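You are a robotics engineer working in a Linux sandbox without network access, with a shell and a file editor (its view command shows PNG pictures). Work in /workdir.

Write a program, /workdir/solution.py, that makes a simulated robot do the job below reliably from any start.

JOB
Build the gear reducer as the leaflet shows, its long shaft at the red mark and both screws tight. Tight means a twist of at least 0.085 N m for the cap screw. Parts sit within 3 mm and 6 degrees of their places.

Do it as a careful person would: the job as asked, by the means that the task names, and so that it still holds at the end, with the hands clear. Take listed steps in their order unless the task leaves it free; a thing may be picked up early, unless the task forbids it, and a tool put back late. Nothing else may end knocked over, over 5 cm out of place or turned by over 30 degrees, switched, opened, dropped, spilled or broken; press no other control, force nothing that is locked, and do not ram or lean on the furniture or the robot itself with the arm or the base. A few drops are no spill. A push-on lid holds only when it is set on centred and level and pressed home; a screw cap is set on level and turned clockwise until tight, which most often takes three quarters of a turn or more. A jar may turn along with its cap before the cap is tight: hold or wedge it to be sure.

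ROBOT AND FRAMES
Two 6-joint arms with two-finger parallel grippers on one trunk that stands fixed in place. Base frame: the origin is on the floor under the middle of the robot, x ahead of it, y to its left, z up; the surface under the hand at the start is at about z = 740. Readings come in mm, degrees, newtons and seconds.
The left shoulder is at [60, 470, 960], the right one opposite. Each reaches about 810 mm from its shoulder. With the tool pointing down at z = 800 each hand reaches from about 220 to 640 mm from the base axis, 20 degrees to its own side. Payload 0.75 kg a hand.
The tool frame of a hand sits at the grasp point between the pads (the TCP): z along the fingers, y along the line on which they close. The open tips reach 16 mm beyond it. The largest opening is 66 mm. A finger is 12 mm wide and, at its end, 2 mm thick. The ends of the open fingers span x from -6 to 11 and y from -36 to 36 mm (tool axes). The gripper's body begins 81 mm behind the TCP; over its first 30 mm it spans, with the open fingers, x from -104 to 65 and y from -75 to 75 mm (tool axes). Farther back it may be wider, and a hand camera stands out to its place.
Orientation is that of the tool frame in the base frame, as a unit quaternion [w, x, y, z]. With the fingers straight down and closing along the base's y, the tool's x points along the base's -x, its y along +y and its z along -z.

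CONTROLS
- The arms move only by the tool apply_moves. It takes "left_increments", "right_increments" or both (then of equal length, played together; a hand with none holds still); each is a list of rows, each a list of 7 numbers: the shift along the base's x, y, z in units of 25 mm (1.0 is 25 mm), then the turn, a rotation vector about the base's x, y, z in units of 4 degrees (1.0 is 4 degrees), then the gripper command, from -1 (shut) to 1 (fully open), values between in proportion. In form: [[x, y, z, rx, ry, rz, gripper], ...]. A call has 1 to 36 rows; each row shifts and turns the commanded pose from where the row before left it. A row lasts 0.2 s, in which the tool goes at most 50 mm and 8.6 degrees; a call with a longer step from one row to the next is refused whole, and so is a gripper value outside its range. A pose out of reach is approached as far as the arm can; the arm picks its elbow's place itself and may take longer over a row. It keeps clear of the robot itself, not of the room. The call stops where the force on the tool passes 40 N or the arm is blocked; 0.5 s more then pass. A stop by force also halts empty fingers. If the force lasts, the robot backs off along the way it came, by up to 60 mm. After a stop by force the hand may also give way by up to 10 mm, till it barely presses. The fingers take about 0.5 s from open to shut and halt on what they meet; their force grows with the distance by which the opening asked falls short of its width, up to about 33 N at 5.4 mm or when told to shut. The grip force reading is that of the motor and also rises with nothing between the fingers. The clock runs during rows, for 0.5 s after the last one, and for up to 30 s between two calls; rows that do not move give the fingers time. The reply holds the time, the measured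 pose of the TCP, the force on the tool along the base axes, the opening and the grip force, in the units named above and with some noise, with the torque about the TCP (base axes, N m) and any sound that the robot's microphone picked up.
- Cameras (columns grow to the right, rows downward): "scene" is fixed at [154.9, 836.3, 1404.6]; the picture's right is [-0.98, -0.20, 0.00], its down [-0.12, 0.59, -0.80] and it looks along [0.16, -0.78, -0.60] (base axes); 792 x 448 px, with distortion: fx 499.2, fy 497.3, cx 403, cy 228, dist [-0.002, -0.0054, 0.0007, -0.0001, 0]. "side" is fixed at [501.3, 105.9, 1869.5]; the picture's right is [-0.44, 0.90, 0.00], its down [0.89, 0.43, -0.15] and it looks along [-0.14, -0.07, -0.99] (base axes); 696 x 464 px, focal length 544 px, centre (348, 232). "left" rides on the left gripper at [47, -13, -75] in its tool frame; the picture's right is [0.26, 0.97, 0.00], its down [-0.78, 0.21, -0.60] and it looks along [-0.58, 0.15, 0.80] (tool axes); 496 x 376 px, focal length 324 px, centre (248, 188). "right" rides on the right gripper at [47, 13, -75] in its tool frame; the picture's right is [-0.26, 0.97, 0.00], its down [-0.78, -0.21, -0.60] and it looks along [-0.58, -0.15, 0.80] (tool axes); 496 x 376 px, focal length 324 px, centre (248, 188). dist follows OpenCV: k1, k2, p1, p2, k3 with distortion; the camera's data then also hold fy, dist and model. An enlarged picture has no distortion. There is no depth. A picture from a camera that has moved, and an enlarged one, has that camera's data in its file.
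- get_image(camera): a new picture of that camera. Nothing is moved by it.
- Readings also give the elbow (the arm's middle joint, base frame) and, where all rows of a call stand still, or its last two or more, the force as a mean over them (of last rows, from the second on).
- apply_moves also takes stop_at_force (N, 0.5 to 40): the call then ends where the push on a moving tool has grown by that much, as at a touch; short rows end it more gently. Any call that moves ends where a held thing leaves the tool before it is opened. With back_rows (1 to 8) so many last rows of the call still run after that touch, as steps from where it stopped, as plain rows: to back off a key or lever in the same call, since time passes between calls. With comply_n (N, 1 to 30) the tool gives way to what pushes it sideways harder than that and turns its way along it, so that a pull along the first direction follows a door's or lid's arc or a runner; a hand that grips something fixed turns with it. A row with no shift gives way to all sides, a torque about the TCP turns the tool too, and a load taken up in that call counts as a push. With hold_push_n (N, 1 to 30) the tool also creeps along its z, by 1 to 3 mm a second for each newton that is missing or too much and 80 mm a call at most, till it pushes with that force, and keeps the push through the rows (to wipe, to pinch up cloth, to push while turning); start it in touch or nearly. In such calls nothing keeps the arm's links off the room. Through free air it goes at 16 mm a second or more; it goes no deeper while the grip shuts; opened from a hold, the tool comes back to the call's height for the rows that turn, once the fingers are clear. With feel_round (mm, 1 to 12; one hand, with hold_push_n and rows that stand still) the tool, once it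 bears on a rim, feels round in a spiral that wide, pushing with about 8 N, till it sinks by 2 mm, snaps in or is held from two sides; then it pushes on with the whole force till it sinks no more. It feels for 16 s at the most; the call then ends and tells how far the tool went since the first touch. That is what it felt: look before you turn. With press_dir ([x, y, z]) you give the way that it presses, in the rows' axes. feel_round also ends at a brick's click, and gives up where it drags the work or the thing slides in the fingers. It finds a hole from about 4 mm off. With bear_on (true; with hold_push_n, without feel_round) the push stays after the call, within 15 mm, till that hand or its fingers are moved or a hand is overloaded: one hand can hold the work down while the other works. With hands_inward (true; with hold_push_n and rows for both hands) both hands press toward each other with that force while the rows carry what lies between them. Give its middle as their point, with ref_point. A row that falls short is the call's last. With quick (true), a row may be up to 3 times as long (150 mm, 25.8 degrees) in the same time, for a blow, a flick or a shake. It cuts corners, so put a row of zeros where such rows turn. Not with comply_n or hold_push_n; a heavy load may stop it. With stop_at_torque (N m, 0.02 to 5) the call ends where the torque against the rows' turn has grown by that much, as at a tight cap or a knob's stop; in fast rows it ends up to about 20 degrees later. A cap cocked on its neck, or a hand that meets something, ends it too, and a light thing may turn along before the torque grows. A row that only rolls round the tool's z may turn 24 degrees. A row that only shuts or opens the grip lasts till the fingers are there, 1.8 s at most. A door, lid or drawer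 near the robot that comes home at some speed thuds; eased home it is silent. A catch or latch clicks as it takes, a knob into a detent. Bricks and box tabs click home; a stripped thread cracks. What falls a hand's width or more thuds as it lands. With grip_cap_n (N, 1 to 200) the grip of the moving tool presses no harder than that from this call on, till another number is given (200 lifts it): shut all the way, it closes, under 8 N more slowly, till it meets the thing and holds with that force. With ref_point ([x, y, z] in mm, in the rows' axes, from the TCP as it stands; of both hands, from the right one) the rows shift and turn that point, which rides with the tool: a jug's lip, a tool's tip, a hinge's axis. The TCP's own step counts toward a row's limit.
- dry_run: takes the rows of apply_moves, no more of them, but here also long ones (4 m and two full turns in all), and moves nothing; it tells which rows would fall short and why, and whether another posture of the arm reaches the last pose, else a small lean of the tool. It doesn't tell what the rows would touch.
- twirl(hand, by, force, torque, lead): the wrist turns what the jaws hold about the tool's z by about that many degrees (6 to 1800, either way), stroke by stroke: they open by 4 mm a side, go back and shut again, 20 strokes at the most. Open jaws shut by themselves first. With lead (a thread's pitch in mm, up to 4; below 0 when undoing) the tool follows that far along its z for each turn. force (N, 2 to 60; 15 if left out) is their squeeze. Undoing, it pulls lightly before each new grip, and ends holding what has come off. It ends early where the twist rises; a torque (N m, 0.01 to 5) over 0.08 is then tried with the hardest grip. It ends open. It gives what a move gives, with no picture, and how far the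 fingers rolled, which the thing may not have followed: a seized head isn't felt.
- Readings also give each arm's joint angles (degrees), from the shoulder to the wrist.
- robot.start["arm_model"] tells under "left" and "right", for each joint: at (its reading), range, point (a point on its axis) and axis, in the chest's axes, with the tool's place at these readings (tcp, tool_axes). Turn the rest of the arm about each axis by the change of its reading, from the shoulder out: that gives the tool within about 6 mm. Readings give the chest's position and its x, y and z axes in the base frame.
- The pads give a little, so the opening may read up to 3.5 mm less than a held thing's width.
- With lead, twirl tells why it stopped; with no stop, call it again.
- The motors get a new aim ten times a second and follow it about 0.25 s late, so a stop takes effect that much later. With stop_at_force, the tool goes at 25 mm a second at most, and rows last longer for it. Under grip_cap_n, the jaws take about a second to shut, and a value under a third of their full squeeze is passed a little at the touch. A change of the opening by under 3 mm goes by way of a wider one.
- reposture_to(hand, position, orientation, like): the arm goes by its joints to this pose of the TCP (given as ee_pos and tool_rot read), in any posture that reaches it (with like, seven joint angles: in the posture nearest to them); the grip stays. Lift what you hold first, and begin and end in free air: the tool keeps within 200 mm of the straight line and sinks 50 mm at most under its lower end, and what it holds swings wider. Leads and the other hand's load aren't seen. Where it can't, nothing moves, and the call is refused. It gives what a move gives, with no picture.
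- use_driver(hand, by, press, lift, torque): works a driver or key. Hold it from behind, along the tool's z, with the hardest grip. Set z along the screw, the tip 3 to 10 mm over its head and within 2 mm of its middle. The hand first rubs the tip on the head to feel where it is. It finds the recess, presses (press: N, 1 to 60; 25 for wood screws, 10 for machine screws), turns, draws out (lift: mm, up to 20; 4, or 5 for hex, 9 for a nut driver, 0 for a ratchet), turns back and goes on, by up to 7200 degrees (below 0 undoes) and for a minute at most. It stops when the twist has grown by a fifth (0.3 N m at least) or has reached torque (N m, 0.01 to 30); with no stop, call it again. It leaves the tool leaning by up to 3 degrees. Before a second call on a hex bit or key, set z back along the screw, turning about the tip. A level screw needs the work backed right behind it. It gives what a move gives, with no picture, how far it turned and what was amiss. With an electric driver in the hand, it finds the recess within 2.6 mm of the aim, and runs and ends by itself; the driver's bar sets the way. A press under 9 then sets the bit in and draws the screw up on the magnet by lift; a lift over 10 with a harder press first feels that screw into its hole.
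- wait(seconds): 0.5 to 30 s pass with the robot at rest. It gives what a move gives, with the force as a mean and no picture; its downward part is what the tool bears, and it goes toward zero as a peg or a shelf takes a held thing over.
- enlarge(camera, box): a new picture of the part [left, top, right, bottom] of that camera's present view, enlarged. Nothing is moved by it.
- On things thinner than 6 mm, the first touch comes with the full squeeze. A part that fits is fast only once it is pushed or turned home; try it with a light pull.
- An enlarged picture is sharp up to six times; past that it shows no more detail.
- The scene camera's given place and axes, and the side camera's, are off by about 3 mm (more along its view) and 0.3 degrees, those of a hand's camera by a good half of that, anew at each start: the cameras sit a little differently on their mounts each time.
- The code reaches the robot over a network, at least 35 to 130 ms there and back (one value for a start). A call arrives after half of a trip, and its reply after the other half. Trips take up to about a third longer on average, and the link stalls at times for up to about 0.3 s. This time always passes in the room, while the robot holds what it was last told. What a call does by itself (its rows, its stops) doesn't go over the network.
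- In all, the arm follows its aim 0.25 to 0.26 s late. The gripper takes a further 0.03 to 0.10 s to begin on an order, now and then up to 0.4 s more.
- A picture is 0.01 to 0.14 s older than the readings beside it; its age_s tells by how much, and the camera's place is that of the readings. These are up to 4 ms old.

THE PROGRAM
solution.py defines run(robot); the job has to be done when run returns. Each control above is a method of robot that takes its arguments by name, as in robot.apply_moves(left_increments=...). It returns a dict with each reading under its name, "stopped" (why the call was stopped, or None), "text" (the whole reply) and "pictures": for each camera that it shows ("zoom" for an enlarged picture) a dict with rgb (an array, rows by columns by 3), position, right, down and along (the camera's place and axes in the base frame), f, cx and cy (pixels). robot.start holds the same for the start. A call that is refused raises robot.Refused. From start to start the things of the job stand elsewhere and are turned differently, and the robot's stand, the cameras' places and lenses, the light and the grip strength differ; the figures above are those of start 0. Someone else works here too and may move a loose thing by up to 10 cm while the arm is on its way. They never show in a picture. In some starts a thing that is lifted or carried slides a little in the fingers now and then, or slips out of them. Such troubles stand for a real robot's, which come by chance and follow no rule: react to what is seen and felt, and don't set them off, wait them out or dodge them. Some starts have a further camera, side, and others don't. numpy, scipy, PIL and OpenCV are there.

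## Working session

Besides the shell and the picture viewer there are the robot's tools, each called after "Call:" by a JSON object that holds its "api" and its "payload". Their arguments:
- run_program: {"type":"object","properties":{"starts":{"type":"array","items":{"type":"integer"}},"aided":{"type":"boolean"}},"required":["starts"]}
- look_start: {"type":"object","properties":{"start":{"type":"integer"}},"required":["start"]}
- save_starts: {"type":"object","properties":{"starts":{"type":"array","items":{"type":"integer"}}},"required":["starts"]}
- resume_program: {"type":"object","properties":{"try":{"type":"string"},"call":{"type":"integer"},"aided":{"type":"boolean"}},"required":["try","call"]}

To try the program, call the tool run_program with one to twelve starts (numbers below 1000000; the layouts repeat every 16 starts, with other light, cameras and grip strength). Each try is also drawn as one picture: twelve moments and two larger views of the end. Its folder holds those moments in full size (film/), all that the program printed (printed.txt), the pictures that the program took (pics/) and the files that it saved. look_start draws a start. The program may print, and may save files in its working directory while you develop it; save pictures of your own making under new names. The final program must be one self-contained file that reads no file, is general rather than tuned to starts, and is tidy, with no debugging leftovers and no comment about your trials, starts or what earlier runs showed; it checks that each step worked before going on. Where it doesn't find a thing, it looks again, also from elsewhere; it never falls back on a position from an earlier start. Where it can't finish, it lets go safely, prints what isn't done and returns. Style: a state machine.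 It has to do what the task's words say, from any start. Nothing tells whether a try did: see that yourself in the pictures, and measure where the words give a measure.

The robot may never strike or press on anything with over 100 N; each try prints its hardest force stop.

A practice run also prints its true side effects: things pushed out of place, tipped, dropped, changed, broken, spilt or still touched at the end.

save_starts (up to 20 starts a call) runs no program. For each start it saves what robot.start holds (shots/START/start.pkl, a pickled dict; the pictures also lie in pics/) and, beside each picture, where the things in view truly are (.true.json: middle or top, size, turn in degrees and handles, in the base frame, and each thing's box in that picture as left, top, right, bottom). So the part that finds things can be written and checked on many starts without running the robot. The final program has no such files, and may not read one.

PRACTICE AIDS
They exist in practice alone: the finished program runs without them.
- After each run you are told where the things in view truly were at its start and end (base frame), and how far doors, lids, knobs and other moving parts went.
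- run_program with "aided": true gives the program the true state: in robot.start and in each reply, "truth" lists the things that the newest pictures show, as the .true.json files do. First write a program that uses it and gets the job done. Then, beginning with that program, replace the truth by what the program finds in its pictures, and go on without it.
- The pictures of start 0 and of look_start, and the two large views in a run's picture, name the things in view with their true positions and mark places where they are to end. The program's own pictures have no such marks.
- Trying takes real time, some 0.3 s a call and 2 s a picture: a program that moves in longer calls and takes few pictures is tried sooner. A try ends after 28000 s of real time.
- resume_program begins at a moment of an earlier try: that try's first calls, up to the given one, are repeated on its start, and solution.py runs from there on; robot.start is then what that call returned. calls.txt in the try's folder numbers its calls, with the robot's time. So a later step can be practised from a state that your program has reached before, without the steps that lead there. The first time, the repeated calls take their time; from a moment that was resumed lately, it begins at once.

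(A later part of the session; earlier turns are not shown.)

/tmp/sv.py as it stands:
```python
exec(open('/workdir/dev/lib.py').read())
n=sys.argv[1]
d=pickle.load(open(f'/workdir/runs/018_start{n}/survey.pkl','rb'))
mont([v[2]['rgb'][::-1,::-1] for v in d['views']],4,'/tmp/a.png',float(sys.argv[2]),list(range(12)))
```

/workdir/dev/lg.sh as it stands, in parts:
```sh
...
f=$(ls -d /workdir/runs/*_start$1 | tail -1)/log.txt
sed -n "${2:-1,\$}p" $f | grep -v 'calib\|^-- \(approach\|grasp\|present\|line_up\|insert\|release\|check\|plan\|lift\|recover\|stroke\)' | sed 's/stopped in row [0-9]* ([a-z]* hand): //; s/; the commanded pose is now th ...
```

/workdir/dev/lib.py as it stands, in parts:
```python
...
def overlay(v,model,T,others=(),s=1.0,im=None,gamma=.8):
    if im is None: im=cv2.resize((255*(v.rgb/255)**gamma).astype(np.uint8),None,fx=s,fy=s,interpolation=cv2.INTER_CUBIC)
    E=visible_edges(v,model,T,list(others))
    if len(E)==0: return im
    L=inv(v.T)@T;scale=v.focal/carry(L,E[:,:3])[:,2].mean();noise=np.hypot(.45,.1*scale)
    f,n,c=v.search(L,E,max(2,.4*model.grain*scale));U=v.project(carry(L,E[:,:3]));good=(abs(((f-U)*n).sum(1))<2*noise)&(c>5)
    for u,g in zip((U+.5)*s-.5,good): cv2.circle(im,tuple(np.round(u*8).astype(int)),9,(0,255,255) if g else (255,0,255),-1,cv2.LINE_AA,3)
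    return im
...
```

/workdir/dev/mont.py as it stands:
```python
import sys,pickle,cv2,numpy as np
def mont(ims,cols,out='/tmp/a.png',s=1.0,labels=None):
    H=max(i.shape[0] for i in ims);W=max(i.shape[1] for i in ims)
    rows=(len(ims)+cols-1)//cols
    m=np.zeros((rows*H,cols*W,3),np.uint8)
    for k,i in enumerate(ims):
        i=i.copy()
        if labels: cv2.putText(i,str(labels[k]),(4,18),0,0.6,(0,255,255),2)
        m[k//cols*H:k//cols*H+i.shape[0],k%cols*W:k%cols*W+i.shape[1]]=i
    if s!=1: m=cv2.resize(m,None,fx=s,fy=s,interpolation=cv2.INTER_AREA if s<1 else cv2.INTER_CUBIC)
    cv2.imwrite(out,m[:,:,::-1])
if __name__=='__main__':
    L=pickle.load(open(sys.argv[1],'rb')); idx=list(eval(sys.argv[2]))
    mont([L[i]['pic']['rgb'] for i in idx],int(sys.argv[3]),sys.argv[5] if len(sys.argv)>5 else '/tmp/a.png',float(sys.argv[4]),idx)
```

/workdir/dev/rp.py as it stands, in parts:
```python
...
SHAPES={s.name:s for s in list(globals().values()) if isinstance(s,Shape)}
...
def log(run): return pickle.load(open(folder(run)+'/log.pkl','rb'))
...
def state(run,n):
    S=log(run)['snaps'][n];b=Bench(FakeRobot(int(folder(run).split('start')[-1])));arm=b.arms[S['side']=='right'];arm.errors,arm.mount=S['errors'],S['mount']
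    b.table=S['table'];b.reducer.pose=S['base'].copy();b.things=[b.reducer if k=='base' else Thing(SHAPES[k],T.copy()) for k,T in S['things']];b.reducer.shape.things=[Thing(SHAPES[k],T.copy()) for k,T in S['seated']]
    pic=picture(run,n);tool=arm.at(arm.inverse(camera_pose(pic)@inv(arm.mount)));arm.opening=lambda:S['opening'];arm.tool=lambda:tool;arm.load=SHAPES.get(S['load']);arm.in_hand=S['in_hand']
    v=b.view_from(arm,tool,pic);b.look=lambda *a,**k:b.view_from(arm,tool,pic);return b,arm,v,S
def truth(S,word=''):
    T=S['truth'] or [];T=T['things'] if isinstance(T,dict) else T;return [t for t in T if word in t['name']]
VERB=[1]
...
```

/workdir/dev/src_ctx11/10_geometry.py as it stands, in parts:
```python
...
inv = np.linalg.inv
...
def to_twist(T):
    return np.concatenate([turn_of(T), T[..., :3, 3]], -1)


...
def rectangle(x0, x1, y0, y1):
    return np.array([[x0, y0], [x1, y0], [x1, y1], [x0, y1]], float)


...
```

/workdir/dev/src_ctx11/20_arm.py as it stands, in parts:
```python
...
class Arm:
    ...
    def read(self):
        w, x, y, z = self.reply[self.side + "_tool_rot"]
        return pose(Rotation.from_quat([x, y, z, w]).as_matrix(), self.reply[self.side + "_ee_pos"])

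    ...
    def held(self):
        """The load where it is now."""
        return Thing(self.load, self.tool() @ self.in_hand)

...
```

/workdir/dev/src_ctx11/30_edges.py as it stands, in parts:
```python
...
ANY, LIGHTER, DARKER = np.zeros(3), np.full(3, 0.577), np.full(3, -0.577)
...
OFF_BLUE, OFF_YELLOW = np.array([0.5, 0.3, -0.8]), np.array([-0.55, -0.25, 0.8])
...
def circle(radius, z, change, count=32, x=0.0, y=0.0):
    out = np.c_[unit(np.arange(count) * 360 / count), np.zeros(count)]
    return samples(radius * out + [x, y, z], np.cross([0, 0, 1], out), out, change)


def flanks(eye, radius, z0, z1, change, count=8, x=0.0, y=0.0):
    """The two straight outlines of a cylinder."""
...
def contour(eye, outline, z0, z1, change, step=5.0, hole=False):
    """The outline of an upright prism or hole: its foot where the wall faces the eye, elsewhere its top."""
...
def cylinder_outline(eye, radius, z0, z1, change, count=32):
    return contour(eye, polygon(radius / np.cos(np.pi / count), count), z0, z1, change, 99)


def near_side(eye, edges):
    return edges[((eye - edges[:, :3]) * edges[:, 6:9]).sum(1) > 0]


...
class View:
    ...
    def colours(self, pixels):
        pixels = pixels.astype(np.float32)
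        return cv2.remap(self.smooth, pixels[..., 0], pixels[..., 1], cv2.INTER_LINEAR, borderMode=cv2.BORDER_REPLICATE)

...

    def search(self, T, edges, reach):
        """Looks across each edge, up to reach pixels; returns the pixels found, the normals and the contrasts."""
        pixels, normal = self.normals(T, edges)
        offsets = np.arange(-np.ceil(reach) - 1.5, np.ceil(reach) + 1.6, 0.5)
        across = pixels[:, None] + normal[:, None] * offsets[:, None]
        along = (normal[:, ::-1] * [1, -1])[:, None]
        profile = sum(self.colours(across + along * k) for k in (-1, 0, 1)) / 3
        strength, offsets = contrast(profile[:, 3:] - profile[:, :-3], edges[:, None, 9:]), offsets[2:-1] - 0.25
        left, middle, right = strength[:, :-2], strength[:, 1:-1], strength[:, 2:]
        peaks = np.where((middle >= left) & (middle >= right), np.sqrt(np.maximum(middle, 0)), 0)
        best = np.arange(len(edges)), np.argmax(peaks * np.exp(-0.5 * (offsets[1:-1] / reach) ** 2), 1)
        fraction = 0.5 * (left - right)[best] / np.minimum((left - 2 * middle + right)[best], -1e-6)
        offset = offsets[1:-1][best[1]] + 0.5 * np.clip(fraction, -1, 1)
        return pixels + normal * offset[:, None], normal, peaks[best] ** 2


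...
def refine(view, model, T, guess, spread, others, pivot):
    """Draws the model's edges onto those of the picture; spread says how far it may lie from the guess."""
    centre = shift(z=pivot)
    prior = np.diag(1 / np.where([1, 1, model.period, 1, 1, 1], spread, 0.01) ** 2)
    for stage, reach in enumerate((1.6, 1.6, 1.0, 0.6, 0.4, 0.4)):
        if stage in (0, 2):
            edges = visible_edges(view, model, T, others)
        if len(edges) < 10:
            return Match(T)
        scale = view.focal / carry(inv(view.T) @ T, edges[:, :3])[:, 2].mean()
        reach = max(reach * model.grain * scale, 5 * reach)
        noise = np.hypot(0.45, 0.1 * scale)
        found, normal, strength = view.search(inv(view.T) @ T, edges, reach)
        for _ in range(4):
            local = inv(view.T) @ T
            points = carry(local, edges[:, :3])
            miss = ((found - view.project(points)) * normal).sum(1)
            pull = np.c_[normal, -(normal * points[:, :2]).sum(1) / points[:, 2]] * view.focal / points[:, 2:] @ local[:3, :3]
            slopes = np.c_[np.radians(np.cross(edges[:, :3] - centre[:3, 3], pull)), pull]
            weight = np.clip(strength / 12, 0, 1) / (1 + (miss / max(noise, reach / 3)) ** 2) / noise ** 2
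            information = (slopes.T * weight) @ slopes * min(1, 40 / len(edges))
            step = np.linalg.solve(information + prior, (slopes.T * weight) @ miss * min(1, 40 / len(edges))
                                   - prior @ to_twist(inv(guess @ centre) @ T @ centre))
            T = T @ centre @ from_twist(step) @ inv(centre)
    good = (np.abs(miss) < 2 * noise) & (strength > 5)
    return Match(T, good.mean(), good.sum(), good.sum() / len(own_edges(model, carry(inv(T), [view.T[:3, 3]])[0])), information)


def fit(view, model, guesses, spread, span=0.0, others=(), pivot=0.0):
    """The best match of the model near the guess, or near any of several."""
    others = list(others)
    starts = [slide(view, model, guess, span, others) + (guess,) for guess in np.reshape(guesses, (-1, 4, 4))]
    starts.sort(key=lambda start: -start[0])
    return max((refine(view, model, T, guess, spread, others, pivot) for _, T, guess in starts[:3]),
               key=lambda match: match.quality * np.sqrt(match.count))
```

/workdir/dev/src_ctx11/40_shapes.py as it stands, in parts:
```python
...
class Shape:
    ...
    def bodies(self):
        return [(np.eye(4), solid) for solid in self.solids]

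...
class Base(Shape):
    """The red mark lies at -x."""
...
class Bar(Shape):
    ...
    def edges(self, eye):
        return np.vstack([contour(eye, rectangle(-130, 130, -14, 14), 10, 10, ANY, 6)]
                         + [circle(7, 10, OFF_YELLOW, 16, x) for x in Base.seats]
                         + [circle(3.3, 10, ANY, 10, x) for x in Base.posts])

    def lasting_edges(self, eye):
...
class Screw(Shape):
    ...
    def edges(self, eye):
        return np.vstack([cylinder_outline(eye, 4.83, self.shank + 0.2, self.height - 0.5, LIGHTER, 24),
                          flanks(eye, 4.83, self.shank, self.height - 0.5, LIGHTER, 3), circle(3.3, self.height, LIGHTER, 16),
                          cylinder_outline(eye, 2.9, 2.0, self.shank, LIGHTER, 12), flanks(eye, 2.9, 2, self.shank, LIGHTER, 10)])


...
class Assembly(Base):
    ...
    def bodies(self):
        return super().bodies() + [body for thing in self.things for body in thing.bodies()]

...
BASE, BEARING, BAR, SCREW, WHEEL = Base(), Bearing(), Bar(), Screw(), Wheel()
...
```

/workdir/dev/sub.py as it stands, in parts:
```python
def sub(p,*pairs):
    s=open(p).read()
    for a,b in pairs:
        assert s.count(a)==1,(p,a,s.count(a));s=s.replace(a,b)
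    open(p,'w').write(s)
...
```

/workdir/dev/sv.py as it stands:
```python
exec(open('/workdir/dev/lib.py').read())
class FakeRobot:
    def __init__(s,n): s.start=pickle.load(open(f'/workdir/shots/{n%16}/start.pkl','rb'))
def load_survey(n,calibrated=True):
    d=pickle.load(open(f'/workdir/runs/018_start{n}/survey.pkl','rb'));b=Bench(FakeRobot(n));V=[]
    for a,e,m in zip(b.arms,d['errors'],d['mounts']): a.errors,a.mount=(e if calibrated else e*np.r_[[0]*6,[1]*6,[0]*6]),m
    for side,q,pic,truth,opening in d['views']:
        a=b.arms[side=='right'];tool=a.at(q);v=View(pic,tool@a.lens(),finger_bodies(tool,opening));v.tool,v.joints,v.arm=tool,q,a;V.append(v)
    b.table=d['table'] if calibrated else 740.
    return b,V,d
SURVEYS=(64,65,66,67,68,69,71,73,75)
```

```bash
cd /workdir; n=$(grep -n "===== strokes" runs/023_start164/log.txt | sed -n 2p | cut -d: -f1); sed -n "$n,\$p" runs/023_start164/log.txt | grep -v '^--\|TEXT.*torque grew' | sed 's/stopped in row [0-9]* ([a-z]* hand): //; s/; the commanded.*//' | awk '/stroke /{c++; if (c%3==0 || c>34) print prev " || " $0; next} /part|head/{prev=$0; if($1=="!!!!") print; next} {print}' | cut -c1-210 | head -48;  grep -A3 "===== strokes" runs/023_start175/log.txt | cut -c1-100; grep " stroke " runs/023_start175/log.txt | grep -v '^--' | tail -3
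```

```text
===== strokes right 45.0 74.01 4.01
  base 0.55 206 [-0. 0.3 1.2 -1. 2. -0.3] [p904]
   part screw 0.86 43 [119.6 -7.3 116.8] 40.15 was [119.4 -7. ] 40.15 [p920] ||   stroke 210.02 69.94 8.3 [-2.6 -4.3 -0.6] [0.1, 0.0, 0.09] None
   part screw 0.84 43 [120.2 -9.1 116.3] 40.15 was [120. -8.3] 40.15 [p938] ||   stroke 421.0 70.43 7.6 [-2.9 -4.3 0.8] [0.14, -0.04, 0.08] None
   part screw 0.85 44 [120.6 -9.6 116. ] 40.15 was [120.3 -9.3] 40.15 [p957] ||   stroke 631.4 70.05 7.7 [-7. -7.8 1.7] [0.13, 0.0, 0.02] None
   part screw 0.83 44 [120.6 -9.9 115.4] 40.15 was [120.6 -9.8] 40.15 [p978] ||   stroke 842.16 70.05 7.5 [-4.2 -6.2 1. ] [0.09, 0.01, 0.06] None
   part screw 0.81 43 [120.9 -10.3 114.8] 40.15 was [120.5 -9.7] 40.15 [p996] ||   stroke 1052.96 70.31 7.5 [-7.7 -6.7 2.4] [0.11, 0.02, 0.03] None
   part screw 0.79 41 [120.6 -10.2 114.4] 40.15 was [120.8 -10.2] 40.15 [p1011] ||   stroke 1263.51 70.18 7.9 [-2.8 -3.7 1. ] [0.09, -0.04, 0.05] None
   part screw 0.78 42 [120.8 -11. 113.8] 40.15 was [121. -11.] 40.15 [p1032] ||   stroke 1474.3 70.31 7.9 [-5.7 -6.6 2.1] [0.09, 0.03, 0.06] None
   part screw 0.72 39 [120.9 -11.8 113.1] 40.15 was [120.8 -11.5] 40.15 [p1049] ||   stroke 1685.38 70.34 8.4 [1.1 -2.2 -2. ] [0.11, -0.05, 0.1] None
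   part screw 0.75 41 [121.4 -13.1 113.1] 40.15 was [121.1 -12.6] 40.15 [p1070] ||   stroke 1896.73 70.45 7.7 [-6.6 -6.7 0.8] [0.1, 0.06, 0.05] None
   part screw 0.69 38 [121.2 -13.3 112.4] 40.15 was [120.9 -12.8] 40.15 [p1091] ||   stroke 2107.47 70.09 7.7 [-5.8 -6.6 2.6] [0.16, 0.01, 0.04] None
   part screw 0.67 40 [121.5 -14.7 111.7] 40.15 was [121.5 -13.7] 40.15 [p1109] ||   stroke 2318.27 70.25 7.8 [-1.8 -4.6 1.1] [0.1, 0.0, 0.02] None
   part screw 0.68 41 [122.4 -15.8 111.9] 40.15 was [122.2 -15.2] 40.15 [p1124] ||   stroke 2458.12 69.86 7.6 [-4.8 -6.7 0.3] [0.09, -0.03, 0.06] None
   part screw 0.7 43 [122.4 -15.8 111.8] 40.15 was [122.4 -15.8] 40.15 [p1130] ||   stroke 2528.11 69.99 7.4 [-5.2 -6.4 2.3] [0.13, 0.02, 0.05] None
      TEXT 1139 the held thing left the tool
   part screw 0.77 46 [122.2 -16.2 111.3] 40.15 was [122.4 -15.8] 40.15 [p1136] ||   stroke 2598.08 69.97 0.2 [-4.4 -2.6 1.7] [0.1, 0.01, 0.08] the held thing left the tool
      TEXT 1147 the held thing left the tool
   part screw 0.75 39 [121.2 -15.7 111.1] 40.15 was [122.2 -16.2] 40.15 [p1143] ||   stroke 2667.45 69.37 0.0 [2. 3.4 3.8] [-0.05, 0.04, -0.01] the held thing left the tool
!!!! Setback("the screw's head wasn't caught")
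===== strokes right 45.0 68.92 8.92
  base 0.5 207 [0.3 0.8 -2.4 0.7 -4.8 -0. ] [p1159]
  base 0.61 215 [0. 0.3 -2.4 3.8 -6.6 1.9] [p1161]
   part screw 0.98 45 [118.4 -5.1 109.3] 40.15 was [118. -4.6] 40.15 [p1165] ||   stroke 2727.17 59.72 8.6 [-2.8 -3.1 1.4] [0.08, -0.01, 0.15] None
      TEXT 1177 the held thing left the tool
   part screw 0.93 43 [118.6 -5.7 109.6] 40.15 was [118.4 -5.1] 40.15 [p1173] ||   stroke 2787.51 60.33 0.0 [-1. -1.8 -1.2] [0.12, -0.07, 0.07] the held thing left the tool
      TEXT 1185 the held thing left the tool
   part screw 0.83 38 [117.9 -4.8 109.3] 40.15 was [118.6 -5.7] 40.15 [p1181] ||   stroke 2846.25 58.74 0.2 [3.9 3.8 -0.1] [-0.06, 0.03, -0.04] the held thing left the tool
   part screw 0.83 38 [117.9 -4.3 108.9] 40.15 was [117.9 -4.8] 40.15 [p1189] ||   stroke 2890.48 44.24 7.9 [-4. -2.2 5.8] [-0.11, 0.1, 0.11] the torque grew by the amount asked
   part screw 0.83 38 [117.9 -4.8 109.2] 40.15 was [117.9 -4.3] 40.15 [p1197] ||   stroke 2950.31 59.82 8.8 [-0.5 -2.3 0. ] [0.11, -0.1, 0.18] None
      TEXT 1206 the held thing left the tool
   part screw 0.98 45 [118.6 -5.5 109.8] 40.15 was [117.9 -4.8] 40.15 [p1205] ||   stroke 3010.26 59.96 0.0 [-1.6 -0.8 -0.7] [0.06, 0.03, 0.03] the held thing left the tool
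   part screw 0.87 40 [117.8 -4.9 109.3] 40.15 was [118.6 -5.5] 40.15 [p1210] ||   stroke 3070.7 60.43 6.8 [-16.6 -14.4 9.7] [-0.03, 0.1, -0.03] None
      TEXT 1220 the held thing left the tool
   part screw 0.98 45 [118.7 -6.1 109.6] 40.15 was [117.8 -4.9] 40.15 [p1218] ||   stroke 3129.93 59.23 0.2 [-2.8 0. 5.9] [-0.19, 0.1, -0.05] the held thing left the tool
   part screw 0.87 40 [118. -5.1 109. ] 40.15 was [118.7 -6.1] 40.15 [p1224] ||   stroke 3189.65 59.72 8.5 [0. -1.4 -0.4] [0.07, -0.04, 0.14] None
      TEXT 1235 the held thing left the tool
   part screw 0.98 45 [118.7 -6.4 109.4] 40.15 was [118. -5.1] 40.15 [p1231] ||   stroke 3206.23 16.59 0.0 [-4.5 -3.2 0.8] [0.0, -0.12, -0.02] the held thing left the tool
      TEXT 1243 the held thing left the tool
   part screw 0.87 40 [118.5 -5.9 109. ] 40.15 was [118.7 -6.4] 40.15 [p1239] ||   stroke 3266.19 59.96 0.0 [-1.6 -2. 0.8] [0.12, 0.0, 0.08] the held thing left the tool
   part screw 0.85 39 [118.3 -5.9 109. ] 40.15 was [118.5 -5.9] 40.15 [p1247] ||   stroke 3326.17 59.97 8.7 [0. -1.6 -0.1] [0.13, -0.06, 0.14] None
      TEXT 1255 the held thing left the tool
!!!! Setback("the screw's head wasn't caught")
===== strokes right 45.0 73.9 3.9
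  base 0.6 205 [0. 0.3 -0.9 -0.9 -2. -1.3] [p1260]
   part screw 0.91 42 [119.6 -3.1 110.7] 40.15 was [119. -2.4] 40.15 [p1264] ||   stroke 3396.3 70.14 3.6 [-13.8 -13.2 6.4] [-0.1, 0.16, -0.04] None
   part screw 0.93 43 [119.7 -3.4 111. ] 40.15 was [119.6 -3.1] 40.15 [p1270] ||   stroke 3466.06 69.76 8.4 [-4. -5.8 2. ] [0.07, -0.04, 0.16] None
      TEXT 1276 the held thing left the tool
===== strokes left 20.0 29.81 -110.19
  base 0.85 133 [0.1 -0.2 -0.7 0.7 0.8 -2.2] [p1120]
   part screw 0.85 41 [-117.8 -0.7 115. ] 109.99 was [-118. 0.] 109.99 [p1122]
-- stroke l screw t 1993.6 call 1122
  stroke 3629.32 139.73 8.9 [-6.4 4.5 3.5] [0.03, -0.08, 0.1] None
  stroke 3769.0 139.68 8.8 [-5.4 3.7 3.2] [-0.03, -0.11, 0.13] None
  stroke 3908.34 139.34 8.8 [-3. 3.3 2.5] [-0.04, -0.15, 0.1] None
```

```bash
cd /workdir; n=$(grep -n "===== strokes" runs/023_start175/log.txt | sed -n 1p | cut -d: -f1); sed -n "$n,\$p" runs/023_start175/log.txt | grep -v '^--' | awk '/stroke /{c++; if (c%2==0) print prev " || " $0; next} /part/{prev=$2" "$3" "$5" "$6" "$7; next} {print}' | cut -c1-150 | head -20; grep -h "^  stroke" runs/024_start18[689]/log.txt | cut -c1-110 | sed 's/stopped in.*hand)://' | head -22
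```

```text
===== strokes left 20.0 29.81 -110.19
  base 0.85 133 [0.1 -0.2 -0.7 0.7 0.8 -2.2] [p1120]
screw 0.82 [-117.6 -1.1 115.1] ||   stroke 279.57 139.76 8.3 [-7.9 4.1 0.3] [0.01, -0.05, 0.03] None
screw 0.88 [-118.4 -0.6 113.6] ||   stroke 559.13 139.73 8.9 [-6.9 4.4 0.8] [0.02, -0.08, 0.05] None
screw 0.91 [-118.3 -1. 112.9] ||   stroke 838.64 139.69 7.5 [-7.3 5.5 2.1] [0.03, -0.1, 0.06] None
screw 0.88 [-118.4 -1.2 112.4] ||   stroke 1118.28 139.72 8.8 [-4.8 3.4 0.9] [-0.05, -0.1, 0.08] None
screw 0.91 [-118.5 -1.4 111.7] ||   stroke 1397.49 139.44 8.7 [-6.6 3.9 -0.3] [0.03, -0.1, 0.04] None
screw 0.85 [-118.7 -1.9 111. ||   stroke 1677.18 139.76 7.9 [-5.9 3.1 -0.4] [0.01, -0.12, 0.07] None
screw 0.93 [-118.9 -2.2 110.2] ||   stroke 1956.51 139.77 7.5 [-6.1 3.9 0.7] [-0.03, -0.15, 0.05] None
screw 0.83 [-119. -2.1 109.3] ||   stroke 2235.86 139.74 8.7 [-6.9 3.4 1.3] [-0.03, -0.07, 0.06] None
screw 0.97 [-119.5 -1.8 108.2] ||   stroke 2514.3 139.1 8.8 [-6. 2.4 -0.1] [-0.02, -0.13, 0.13] None
screw 0.97 [-120. -1.5 108.2] ||   stroke 2792.77 139.39 9.1 [-7.2 2.8 0.7] [-0.03, -0.11, 0.12] None
screw 0.97 [-120.2 -2.2 108.2] ||   stroke 3071.37 139.23 9.2 [-7.3 4.4 0.7] [-0.01, -0.11, 0.1] None
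screw 0.97 [-121.2 -3.6 108.5] ||   stroke 3350.12 139.13 8.9 [-3.7 1.7 -0.1] [-0.11, -0.1, 0.11] None
screw 1.0 [-121.9 -3.1 107.5] ||   stroke 3629.32 139.73 8.9 [-6.4 4.5 3.5] [0.03, -0.08, 0.1] None
screw 0.91 [-121.6 -4. 108.2] ||   stroke 3908.34 139.34 8.8 [-3. 3.3 2.5] [-0.04, -0.15, 0.1] None
  stroke 279.63 279.63 8.4 [3.4 -3.9 0.4] [-0.01, 0.04, 0.01] None
  stroke 559.61 279.97 8.7 [3.7 -4.1 0.5] [0.12, 0.04, -0.01] None
  stroke 839.81 280.2 8.3 [3.6 -3.7 -1.4] [0.05, 0.05, 0.01] None
  stroke 1120.02 280.21 8.5 [1.8 -1. -3.9] [-0.09, -0.09, -0.01] None
  stroke 1400.11 280.09 8.8 [4.4 -3.9 -2.6] [0.09, 0.07, 0.03] None
  stroke 1680.08 279.98 8.3 [1.2 -2.4 0. ] [-0.07, -0.07, 0.03] None
  stroke 1960.06 279.98 7.7 [1.6 -0.5 0.1] [-0.07, -0.09, 0.02] None
  stroke 2211.37 251.31 8.2 [1.4 -0.6 -0.4] [0.0, 0.04, -0.02]  the torque grew 
  stroke 2226.96 15.59 8.7 [0. 1.2 2.2] [-0.09, -0.02, -0.04]  the torque grew by
  stroke 280.26 280.26 8.4 [4.4 1.1 -1.7] [-0.08, -0.08, 0.02] None
  stroke 560.12 279.86 7.8 [2. 1.2 2.3] [-0.16, 0.15, 0.04] None
  stroke 840.39 280.26 8.7 [3.1 1.7 0.4] [0.08, -0.03, 0.03] None
  stroke 1120.23 279.84 8.5 [1.9 0.1 0.5] [0.03, -0.05, 0.05] None
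  stroke 1400.07 279.84 8.3 [3. 1.5 -0.5] [-0.11, 0.13, 0.03] None
  stroke 1680.23 280.16 8.7 [2.8 0.2 -4.6] [0.08, 0.0, 0.01] None
  stroke 1959.9 279.67 8.2 [1.8 -0.3 -0.4] [-0.05, 0.08, 0.05] None
  stroke 2239.15 279.25 8.4 [2.4 0.1 -5.3] [0.08, -0.04, 0.09] None
  stroke 2269.41 30.26 8.5 [-0.1 -0.8 0.2] [0.08, -0.06, -0.11]  the torque grew
  stroke 2301.37 31.96 8.3 [-0.9 -1.1 -2. ] [0.12, -0.09, -0.05]  the torque gre
  stroke 280.23 280.23 8.4 [1.3 -3.4 -4.6] [-0.09, -0.11, -0.02] None
  stroke 560.13 279.9 7.7 [4.2 -1.2 -0.2] [0.05, -0.08, 0.0] None
  stroke 839.91 279.78 8.7 [2. -1.7 -2.6] [-0.06, -0.1, -0.02] None
```

```bash
cd /workdir; cat > /tmp/c.py <<'E'
exec(open('/workdir/dev/rp.py').read())
S=log(189)['snaps'];last=None
print({t['name'] for s in S.values() for t in truth(s)})
for n,s in S.items():
    T=[t for t in truth(s,'screw')]
    if T and n>600 and n<760: print(n,[(t['centre'],t['yaw']) for t in T])
print(T)
E
python3 /tmp/c.py | cut -c1-400 | head -40; grep -n "stroke\|TEXT" runs/024_start189/log.txt | grep -v -- '--' | tail -9 | cut -c1-200; tail -12 runs/024_start189/calls.txt | cut -c1-200; cat runs/024_start189/printed.txt
```

```text
{'flanged housing', 'long shaft', 'ball bearing', 'small gear', 'stepped shaft', 'reducer base', 'bridge bar', 'hand wheel', 'large gear', 'short shaft'}
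[]
530:  stroke 1399.3 279.51 8.7 [4.2 5.8 -0.1] [-0.1, -0.01, 0.04] None
533:  stroke 1679.29 279.99 9.1 [4.5 3.8 -0.4] [-0.08, 0.07, 0.0] None
536:  stroke 1958.8 279.51 8.3 [5.4 5.6 0.1] [-0.15, 0.03, 0.04] None
539:  stroke 2237.83 279.03 8.6 [5.4 6.5 -0.9] [-0.07, 0.02, 0.1] None
542:      TEXT 737 stopped in row 18 (right hand): the torque grew by the amount asked; the commanded pose is now the measured one
543:  stroke 2463.79 225.96 8.8 [-0.1 2.1 1.8] [-0.05, 0.15, -0.04] stopped in row 18 (right hand): the torque grew by the amount asked; the commanded pose is now the measured one
546:  stroke 2742.82 279.03 8.8 [2.1 2.3 -0.6] [0.06, -0.19, 0.09] None
549:      TEXT 750 stopped in row 5 (right hand): the torque grew by the amount asked; the commanded pose is now the measured one
550:  stroke 2777.34 34.52 8.6 [0. -0.4 0.6] [0.04, -0.03, -0.07] stopped in row 5 (right hand): the torque grew by the amount asked; the commanded pose is now the measured one
744 1177.3 s apply_moves
745 1186.3 s apply_moves
746 1187.7 s apply_moves
747 1192.6 s apply_moves
748 1192.7 s enlarge
749 1194.0 s apply_moves
750 1196.0 s apply_moves
751 1197.1 s apply_moves
752 1199.5 s apply_moves
753 1200.5 s apply_moves
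754 1201.7 s apply_moves
755 1207.5 s apply_moves
Not done: seating a hand wheel, -60 mm along the base and 0 more
```

```bash
cd /workdir; grep -l twirl runs/*/calls.txt | head; grep -h -i "twist\|twirl" runs/*/printed.txt runs/*/log.txt 2>/dev/null | cut -c1-330 | sort | uniq -c | sort -rn | head -12; grep -l use_driver runs/*/calls.txt | head -3; for f in runs/02[234]_*/log.txt; do grep -h "^  stroke" $f | awk -v f=$f '{ if ($0 ~ /torque/) s=s "!"; else s=s "."} END{if (s) print f, s}'; done
```

```text
runs/015_start32/calls.txt
runs/017_start0/calls.txt
      1 twirl 187.0 [ 2.85 -0.35 10.06] 15.5 the jaws are shut, and hold nothing  s rolled: 0.0
      1 twirl 184.7 [ 2.74 -0.44 10.06] 15.6 the jaws are shut, and hold nothing  s rolled: 0.0
      1 twirl 182.3 [ 2.84 -0.45 10.06] 15.6 the jaws are shut, and hold nothing  s rolled: 0.0
      1 twirl 180.1 [ 2.85 -0.45  9.97] 15.6 the jaws are shut, and hold nothing  s rolled: 0.0
      1 twirl 177.8 [ 2.75 -0.45  9.97] 15.6 the grip shut on nothing  s rolled: 150.0
      1 twirl 1211.2 [-0.04  0.64 -7.7 ] 65.8 the twist at the wrist rose to the torque asked for ingers rolled: 0.0 | strokes: 2 | stopped: the twist at the wrist rose to the torque asked for
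      1 twirl 1189.0 [ 1.2  -1.11 -8.51] 66.2 the twist at the wrist rose to the torque asked for ingers rolled: 0.0 | strokes: 2 | stopped: the twist at the wrist rose to the torque asked for
      1 twirl 1166.7 [ 0.94 -2.65 -8.7 ] 66.0 the twist at the wrist rose to the torque asked for ingers rolled: 0.0 | strokes: 2 | stopped: the twist at the wrist rose to the torque asked for
      1 twirl 1144.2 [ 2.31 -5.57 -9.76] 65.5 the twist at the wrist rose to the torque asked for ingers rolled: 0.0 | strokes: 2 | stopped: the twist at the wrist rose to the torque asked for
      1 twirl 1121.3 [ -0.08 -10.18 -15.47] 65.9 the twist at the wrist rose to the torque asked for ingers rolled: 150.0 | strokes: 4 | stopped: the twist at the wrist rose to the torque asked for
runs/022_start144/log.txt .......!...!.......!.!
runs/022_start145/log.txt ....................!..........................!.........
runs/022_start154/log.txt ........!................!.......
runs/022_start155/log.txt .......!!!.......!!....
runs/022_start156/log.txt ........!............!....
runs/022_start157/log.txt .......!............!...
runs/023_start160/log.txt .......!!........!!
runs/023_start164/log.txt .......!!.........................................!...............!
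runs/023_start175/log.txt ............................
runs/024_start186/log.txt .......!!
runs/024_start188/log.txt ........!!
runs/024_start189/log.txt ........!!........!.!
```

```bash
cd /workdir; cat dev/sub.py; cat > /tmp/ev.py <<'E'
"""re-run stored sightings of given tags/names; prints mean quality"""
exec(open('/workdir/dev/rp.py').read());VERB[0]=0
import collections
res=collections.defaultdict(list)
for run in (176,182,184,186,187,188,189):
    for n,S in log(run)['snaps'].items():
        for tag,items in S.get('shown',[]):
            if tag in('held','inspect','part','screw','bearing','long shaft','small gear','bridge bar') and items and not items[0][1]:
                name,_,T=items[0];key=(tag if tag in('held','part') else 'loose',name.split()[-1])
                if len(res[key])>=(40 if 'screw' in name or 'bar' in name else 12): continue
                b,arm,v,_=state(run,n);m=SHAPES[name];others=[] if tag!='held' else b.bodies()
                if tag=='part': others=arm.held().bodies() if arm.load else []
                a=fit(v,m,T,(1,1,2,2,2,1),0,others,m.pinch)
                res[key].append((a.quality,a.count,run,n))
for k,r in sorted(res.items()):
    q=np.array([x[0] for x in r]);print(k,len(r),'mean %.2f'%q.mean(),'low',np.sort(q)[:5].round(2))
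E
OMP_NUM_THREADS=1 python3 /tmp/ev.py
```

```text
def sub(p,*pairs):
    s=open(p).read()
    for a,b in pairs:
        assert s.count(a)==1,(p,a,s.count(a));s=s.replace(a,b)
    open(p,'w').write(s)
def part(p,a,b):
    s=open(p).read();i=s.index(a);return s[i:s.index(b,i)]
('held', 'bar') 27 mean 0.82 low [0.74 0.74 0.74 0.75 0.78]
('held', 'bearing') 12 mean 0.73 low [0.59 0.62 0.65 0.67 0.68]
('held', 'gear') 12 mean 0.88 low [0.77 0.8  0.83 0.84 0.88]
('held', 'housing') 12 mean 0.76 low [0.48 0.56 0.72 0.75 0.76]
('held', 'screw') 40 mean 0.74 low [0.44 0.48 0.53 0.58 0.59]
('held', 'shaft') 12 mean 0.68 low [0.61 0.62 0.65 0.66 0.66]
('loose', 'bar') 39 mean 0.70 low [0.42 0.45 0.48 0.48 0.49]
('loose', 'bearing') 12 mean 0.81 low [0.27 0.6  0.63 0.69 0.84]
('loose', 'gear') 12 mean 0.72 low [0.19 0.2  0.28 0.67 0.86]
('loose', 'screw') 40 mean 0.52 low [0.13 0.16 0.22 0.26 0.26]
('loose', 'shaft') 9 mean 0.67 low [0.53 0.54 0.61 0.63 0.73]
('part', 'bar') 25 mean 0.58 low [0. 0. 0. 0. 0.]
('part', 'bearing') 12 mean 0.85 low [0.6  0.63 0.7  0.73 0.85]
('part', 'gear') 12 mean 0.58 low [0.  0.  0.  0.  0.7]
('part', 'housing') 12 mean 0.87 low [0.65 0.74 0.74 0.81 0.82]
('part', 'screw') 40 mean 0.54 low [0.41 0.42 0.42 0.43 0.43]
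('part', 'shaft') 12 mean 0.60 low [0.   0.48 0.58 0.63 0.64]
```

```bash
cd /workdir; cat > /tmp/e.py <<'E'
exec(open('dev/sub.py').read())
sub('src/30_edges.py',
('''    def search(self, T, edges, reach):
        """Looks across each edge, up to reach pixels; returns the pixels found, the normals and the contrasts."""''',
'''    def search(self, T, edges, reach, breadth):
        """Looks across each edge, along strips so many pixels long and broad; gives the pixels found, normals and contrasts."""'''),
('''        profile = sum(self.colours(across + along * k) for k in (-1, 0, 1)) / 3
''','''        profile = np.mean([self.colours(across + along * k) for k in np.linspace(-0.5, 0.5, 5) * breadth], 0)
'''),
('''view.search(inv(view.T) @ T, edges, reach)''','''view.search(inv(view.T) @ T, edges, reach, max(2, 0.8 * scale))'''))
sub('src/40_shapes.py',
('''        return np.vstack([contour(eye, rectangle(-130, 130, -14, 14), 10, 10, ANY, 6)]
                         + [circle(7, 10, OFF_YELLOW, 16, x) for x in Base.seats]
                         + [circle(3.3, 10, ANY, 10, x) for x in Base.posts])
''','''        outline = rectangle(-130, 130, -14, 14)
        return np.vstack([contour(eye, outline, 0, 10, ANY, 4), near_side(eye, contour(eye, outline, 10, 10, ANY, 6))]
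                         + [circle(7, 10, OFF_YELLOW, 16, x) for x in Base.seats]
                         + [circle(3.3, 10, ANY, 16, x) for x in Base.posts])
'''),
('''cylinder_outline(eye, 2.9, 2.0, self.shank, LIGHTER, 12), flanks(eye, 2.9, 2, self.shank, LIGHTER, 10)])''',
 '''cylinder_outline(eye, 2.8, 2.0, self.shank, LIGHTER, 12), flanks(eye, 2.8, 2, self.shank, LIGHTER, 10)])'''))
E
python3 /tmp/e.py; OMP_NUM_THREADS=1 python3 /tmp/ev.py
```

```text
('held', 'bar') 27 mean 0.86 low [0.81 0.81 0.82 0.83 0.83]
('held', 'bearing') 12 mean 0.72 low [0.59 0.61 0.65 0.67 0.67]
('held', 'gear') 12 mean 0.89 low [0.82 0.83 0.84 0.85 0.85]
('held', 'housing') 12 mean 0.75 low [0.47 0.56 0.69 0.74 0.74]
('held', 'screw') 40 mean 0.74 low [0.41 0.44 0.44 0.55 0.56]
('held', 'shaft') 12 mean 0.68 low [0.63 0.64 0.65 0.66 0.66]
('loose', 'bar') 39 mean 0.69 low [0.38 0.41 0.46 0.48 0.48]
('loose', 'bearing') 12 mean 0.81 low [0.27 0.58 0.63 0.69 0.84]
('loose', 'gear') 12 mean 0.73 low [0.18 0.2  0.3  0.69 0.85]
('loose', 'screw') 40 mean 0.51 low [0.09 0.16 0.17 0.21 0.26]
('loose', 'shaft') 9 mean 0.68 low [0.52 0.65 0.66 0.66 0.66]
('part', 'bar') 25 mean 0.72 low [0.   0.   0.15 0.53 0.56]
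('part', 'bearing') 12 mean 0.85 low [0.6  0.61 0.72 0.72 0.86]
('part', 'gear') 12 mean 0.58 low [0.  0.  0.  0.  0.7]
('part', 'housing') 12 mean 0.87 low [0.65 0.74 0.74 0.81 0.82]
('part', 'screw') 40 mean 0.53 low [0.37 0.4  0.43 0.43 0.43]
('part', 'shaft') 12 mean 0.60 low [0.   0.51 0.59 0.6  0.61]
```

```bash
cd /workdir; cat > /tmp/c.py <<'E'
exec(open('/workdir/dev/rp.py').read());VERB[0]=0
ims=[]
for run,n in ((184,551),(184,567),(189,547),(186,611),(189,642),(189,610),(186,568),(186,588)):
    b,arm,v,S=state(run,n);tag,items=S['shown'][0];T=items[0][2]
    if n==567: T=arm.held().pose
    a=fit(v,SCREW,T,(3,3,2,2,2,2),3,[],39);a=fit(v,SCREW,a.pose,(3,3,2,2,2,2),0,[],39);print(run,n,tag,round(a.quality,2),a.count,to_twist(inv(T)@a.pose).round(1))
    ims.append(overlay(v,SCREW,a.pose,[],1.0))
mont(ims,4,'/tmp/a.png',0.9)
E
python3 /tmp/c.py
```

```text
184 551 screw 0.57 34 [ 0.2  0.4 -0.  -0.1  0.  -0. ]Traceback (most recent call last):
  File "/tmp/c.py", line 7, in <module>
    ims.append(overlay(v,SCREW,a.pose,[],1.0))
               ~~~~~~~^^^^^^^^^^^^^^^^^^^^^^^
  File "<string>", line 10, in overlay
TypeError: View.search() missing 1 required positional argument: 'breadth'
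```

View /tmp/a.png

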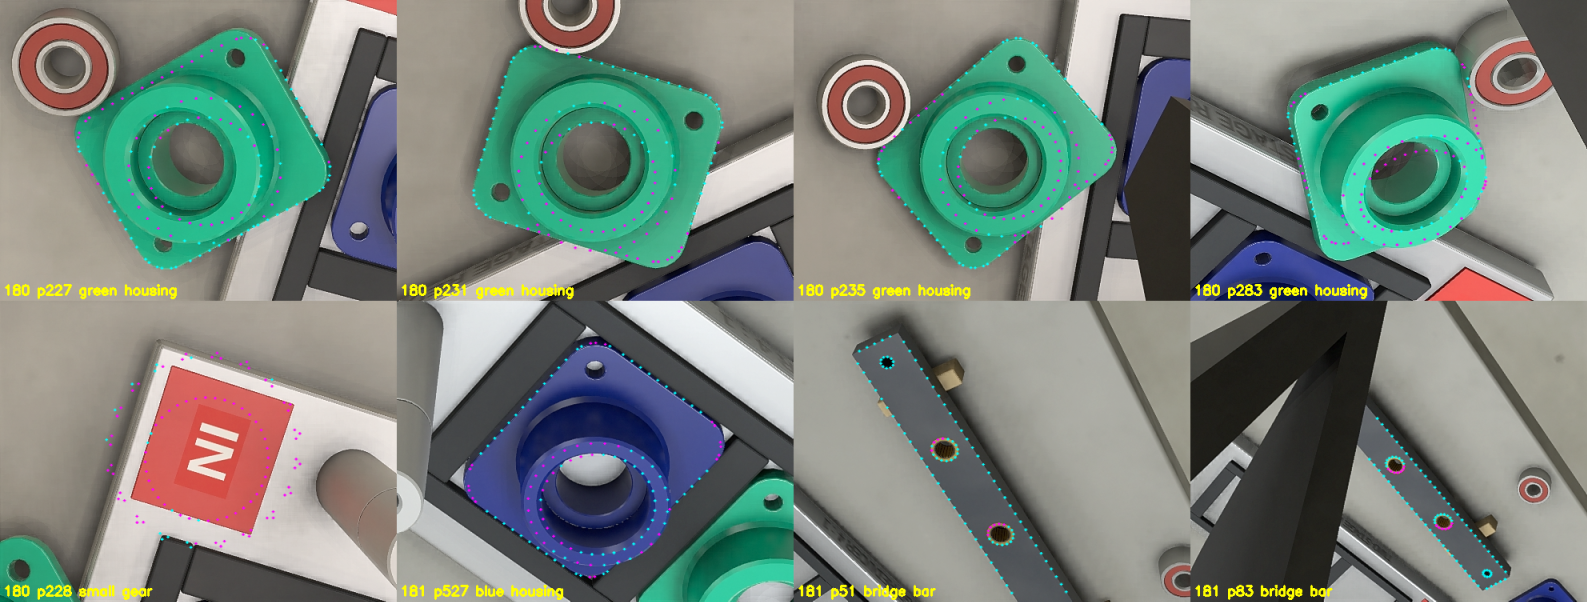

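```bash
cd /workdir; grep -n "search(" dev/lib.py dev/sv.py dev/stub.py | cut -c1-260; sed -i 's/\.search(\(inv([a-z]*\.T)@T,[A-Za-z]*,[^)]*\))/.search(\1,4)/' dev/lib.py; grep -n "search(" dev/lib.py | cut -c1-260; python3 /tmp/c.py
```

```text
dev/lib.py:10:    f,n,c=v.search(L,E,max(2,.4*model.grain*scale));U=v.project(carry(L,E[:,:3]));good=(abs(((f-U)*n).sum(1))<2*noise)&(c>5)
dev/lib.py:23:            eye=inv(T)[:3,3];E,bodies=make(p,eye);m,n,c=v.search(T,E,reach);W=v.T@T
10:    f,n,c=v.search(L,E,max(2,.4*model.grain*scale));U=v.project(carry(L,E[:,:3]));good=(abs(((f-U)*n).sum(1))<2*noise)&(c>5)
23:            eye=inv(T)[:3,3];E,bodies=make(p,eye);m,n,c=v.search(T,E,reach);W=v.T@T
184 551 screw 0.57 34 [ 0.2  0.4 -0.  -0.1  0.  -0. ]Traceback (most recent call last):
  File "/tmp/c.py", line 7, in <module>
    ims.append(overlay(v,SCREW,a.pose,[],1.0))
               ~~~~~~~^^^^^^^^^^^^^^^^^^^^^^^
  File "<string>", line 10, in overlay
TypeError: View.search() missing 1 required positional argument: 'breadth'
```

```bash
cd /workdir; sed -i 's/max(2,.4\*model.grain\*scale))/max(2,.4*model.grain*scale),max(2,.8*scale))/' dev/lib.py; python3 /tmp/c.py
```

```text
184 551 screw 0.57 34 [ 0.2  0.4 -0.  -0.1  0.  -0. ]
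184 567 held 0.76 32 [-5.2 -2.8 -0.   2.1 -3.8  0.3]
189 547 held 0.57 30 [ 0.4 -0.8 -0.  -0.9 -0.4  2.8]
186 611 held 0.38 18 [-0.4 -0.3 -0.   0.3 -0.2 -0.1]
189 642 part 0.43 29 [ 0.5 -0.1 -0.   0.   0.4 -0.1]
189 610 part 0.51 35 [ 0.  -1.3  0.   0.8  0.  -0.2]
186 568 screw 0.53 37 [-1.1 -0.2  0.   0.2 -0.8  0.2]
186 588 screw 0.9 63 [-0.1 -0.   0.   0.1 -0.1  0.2]
```

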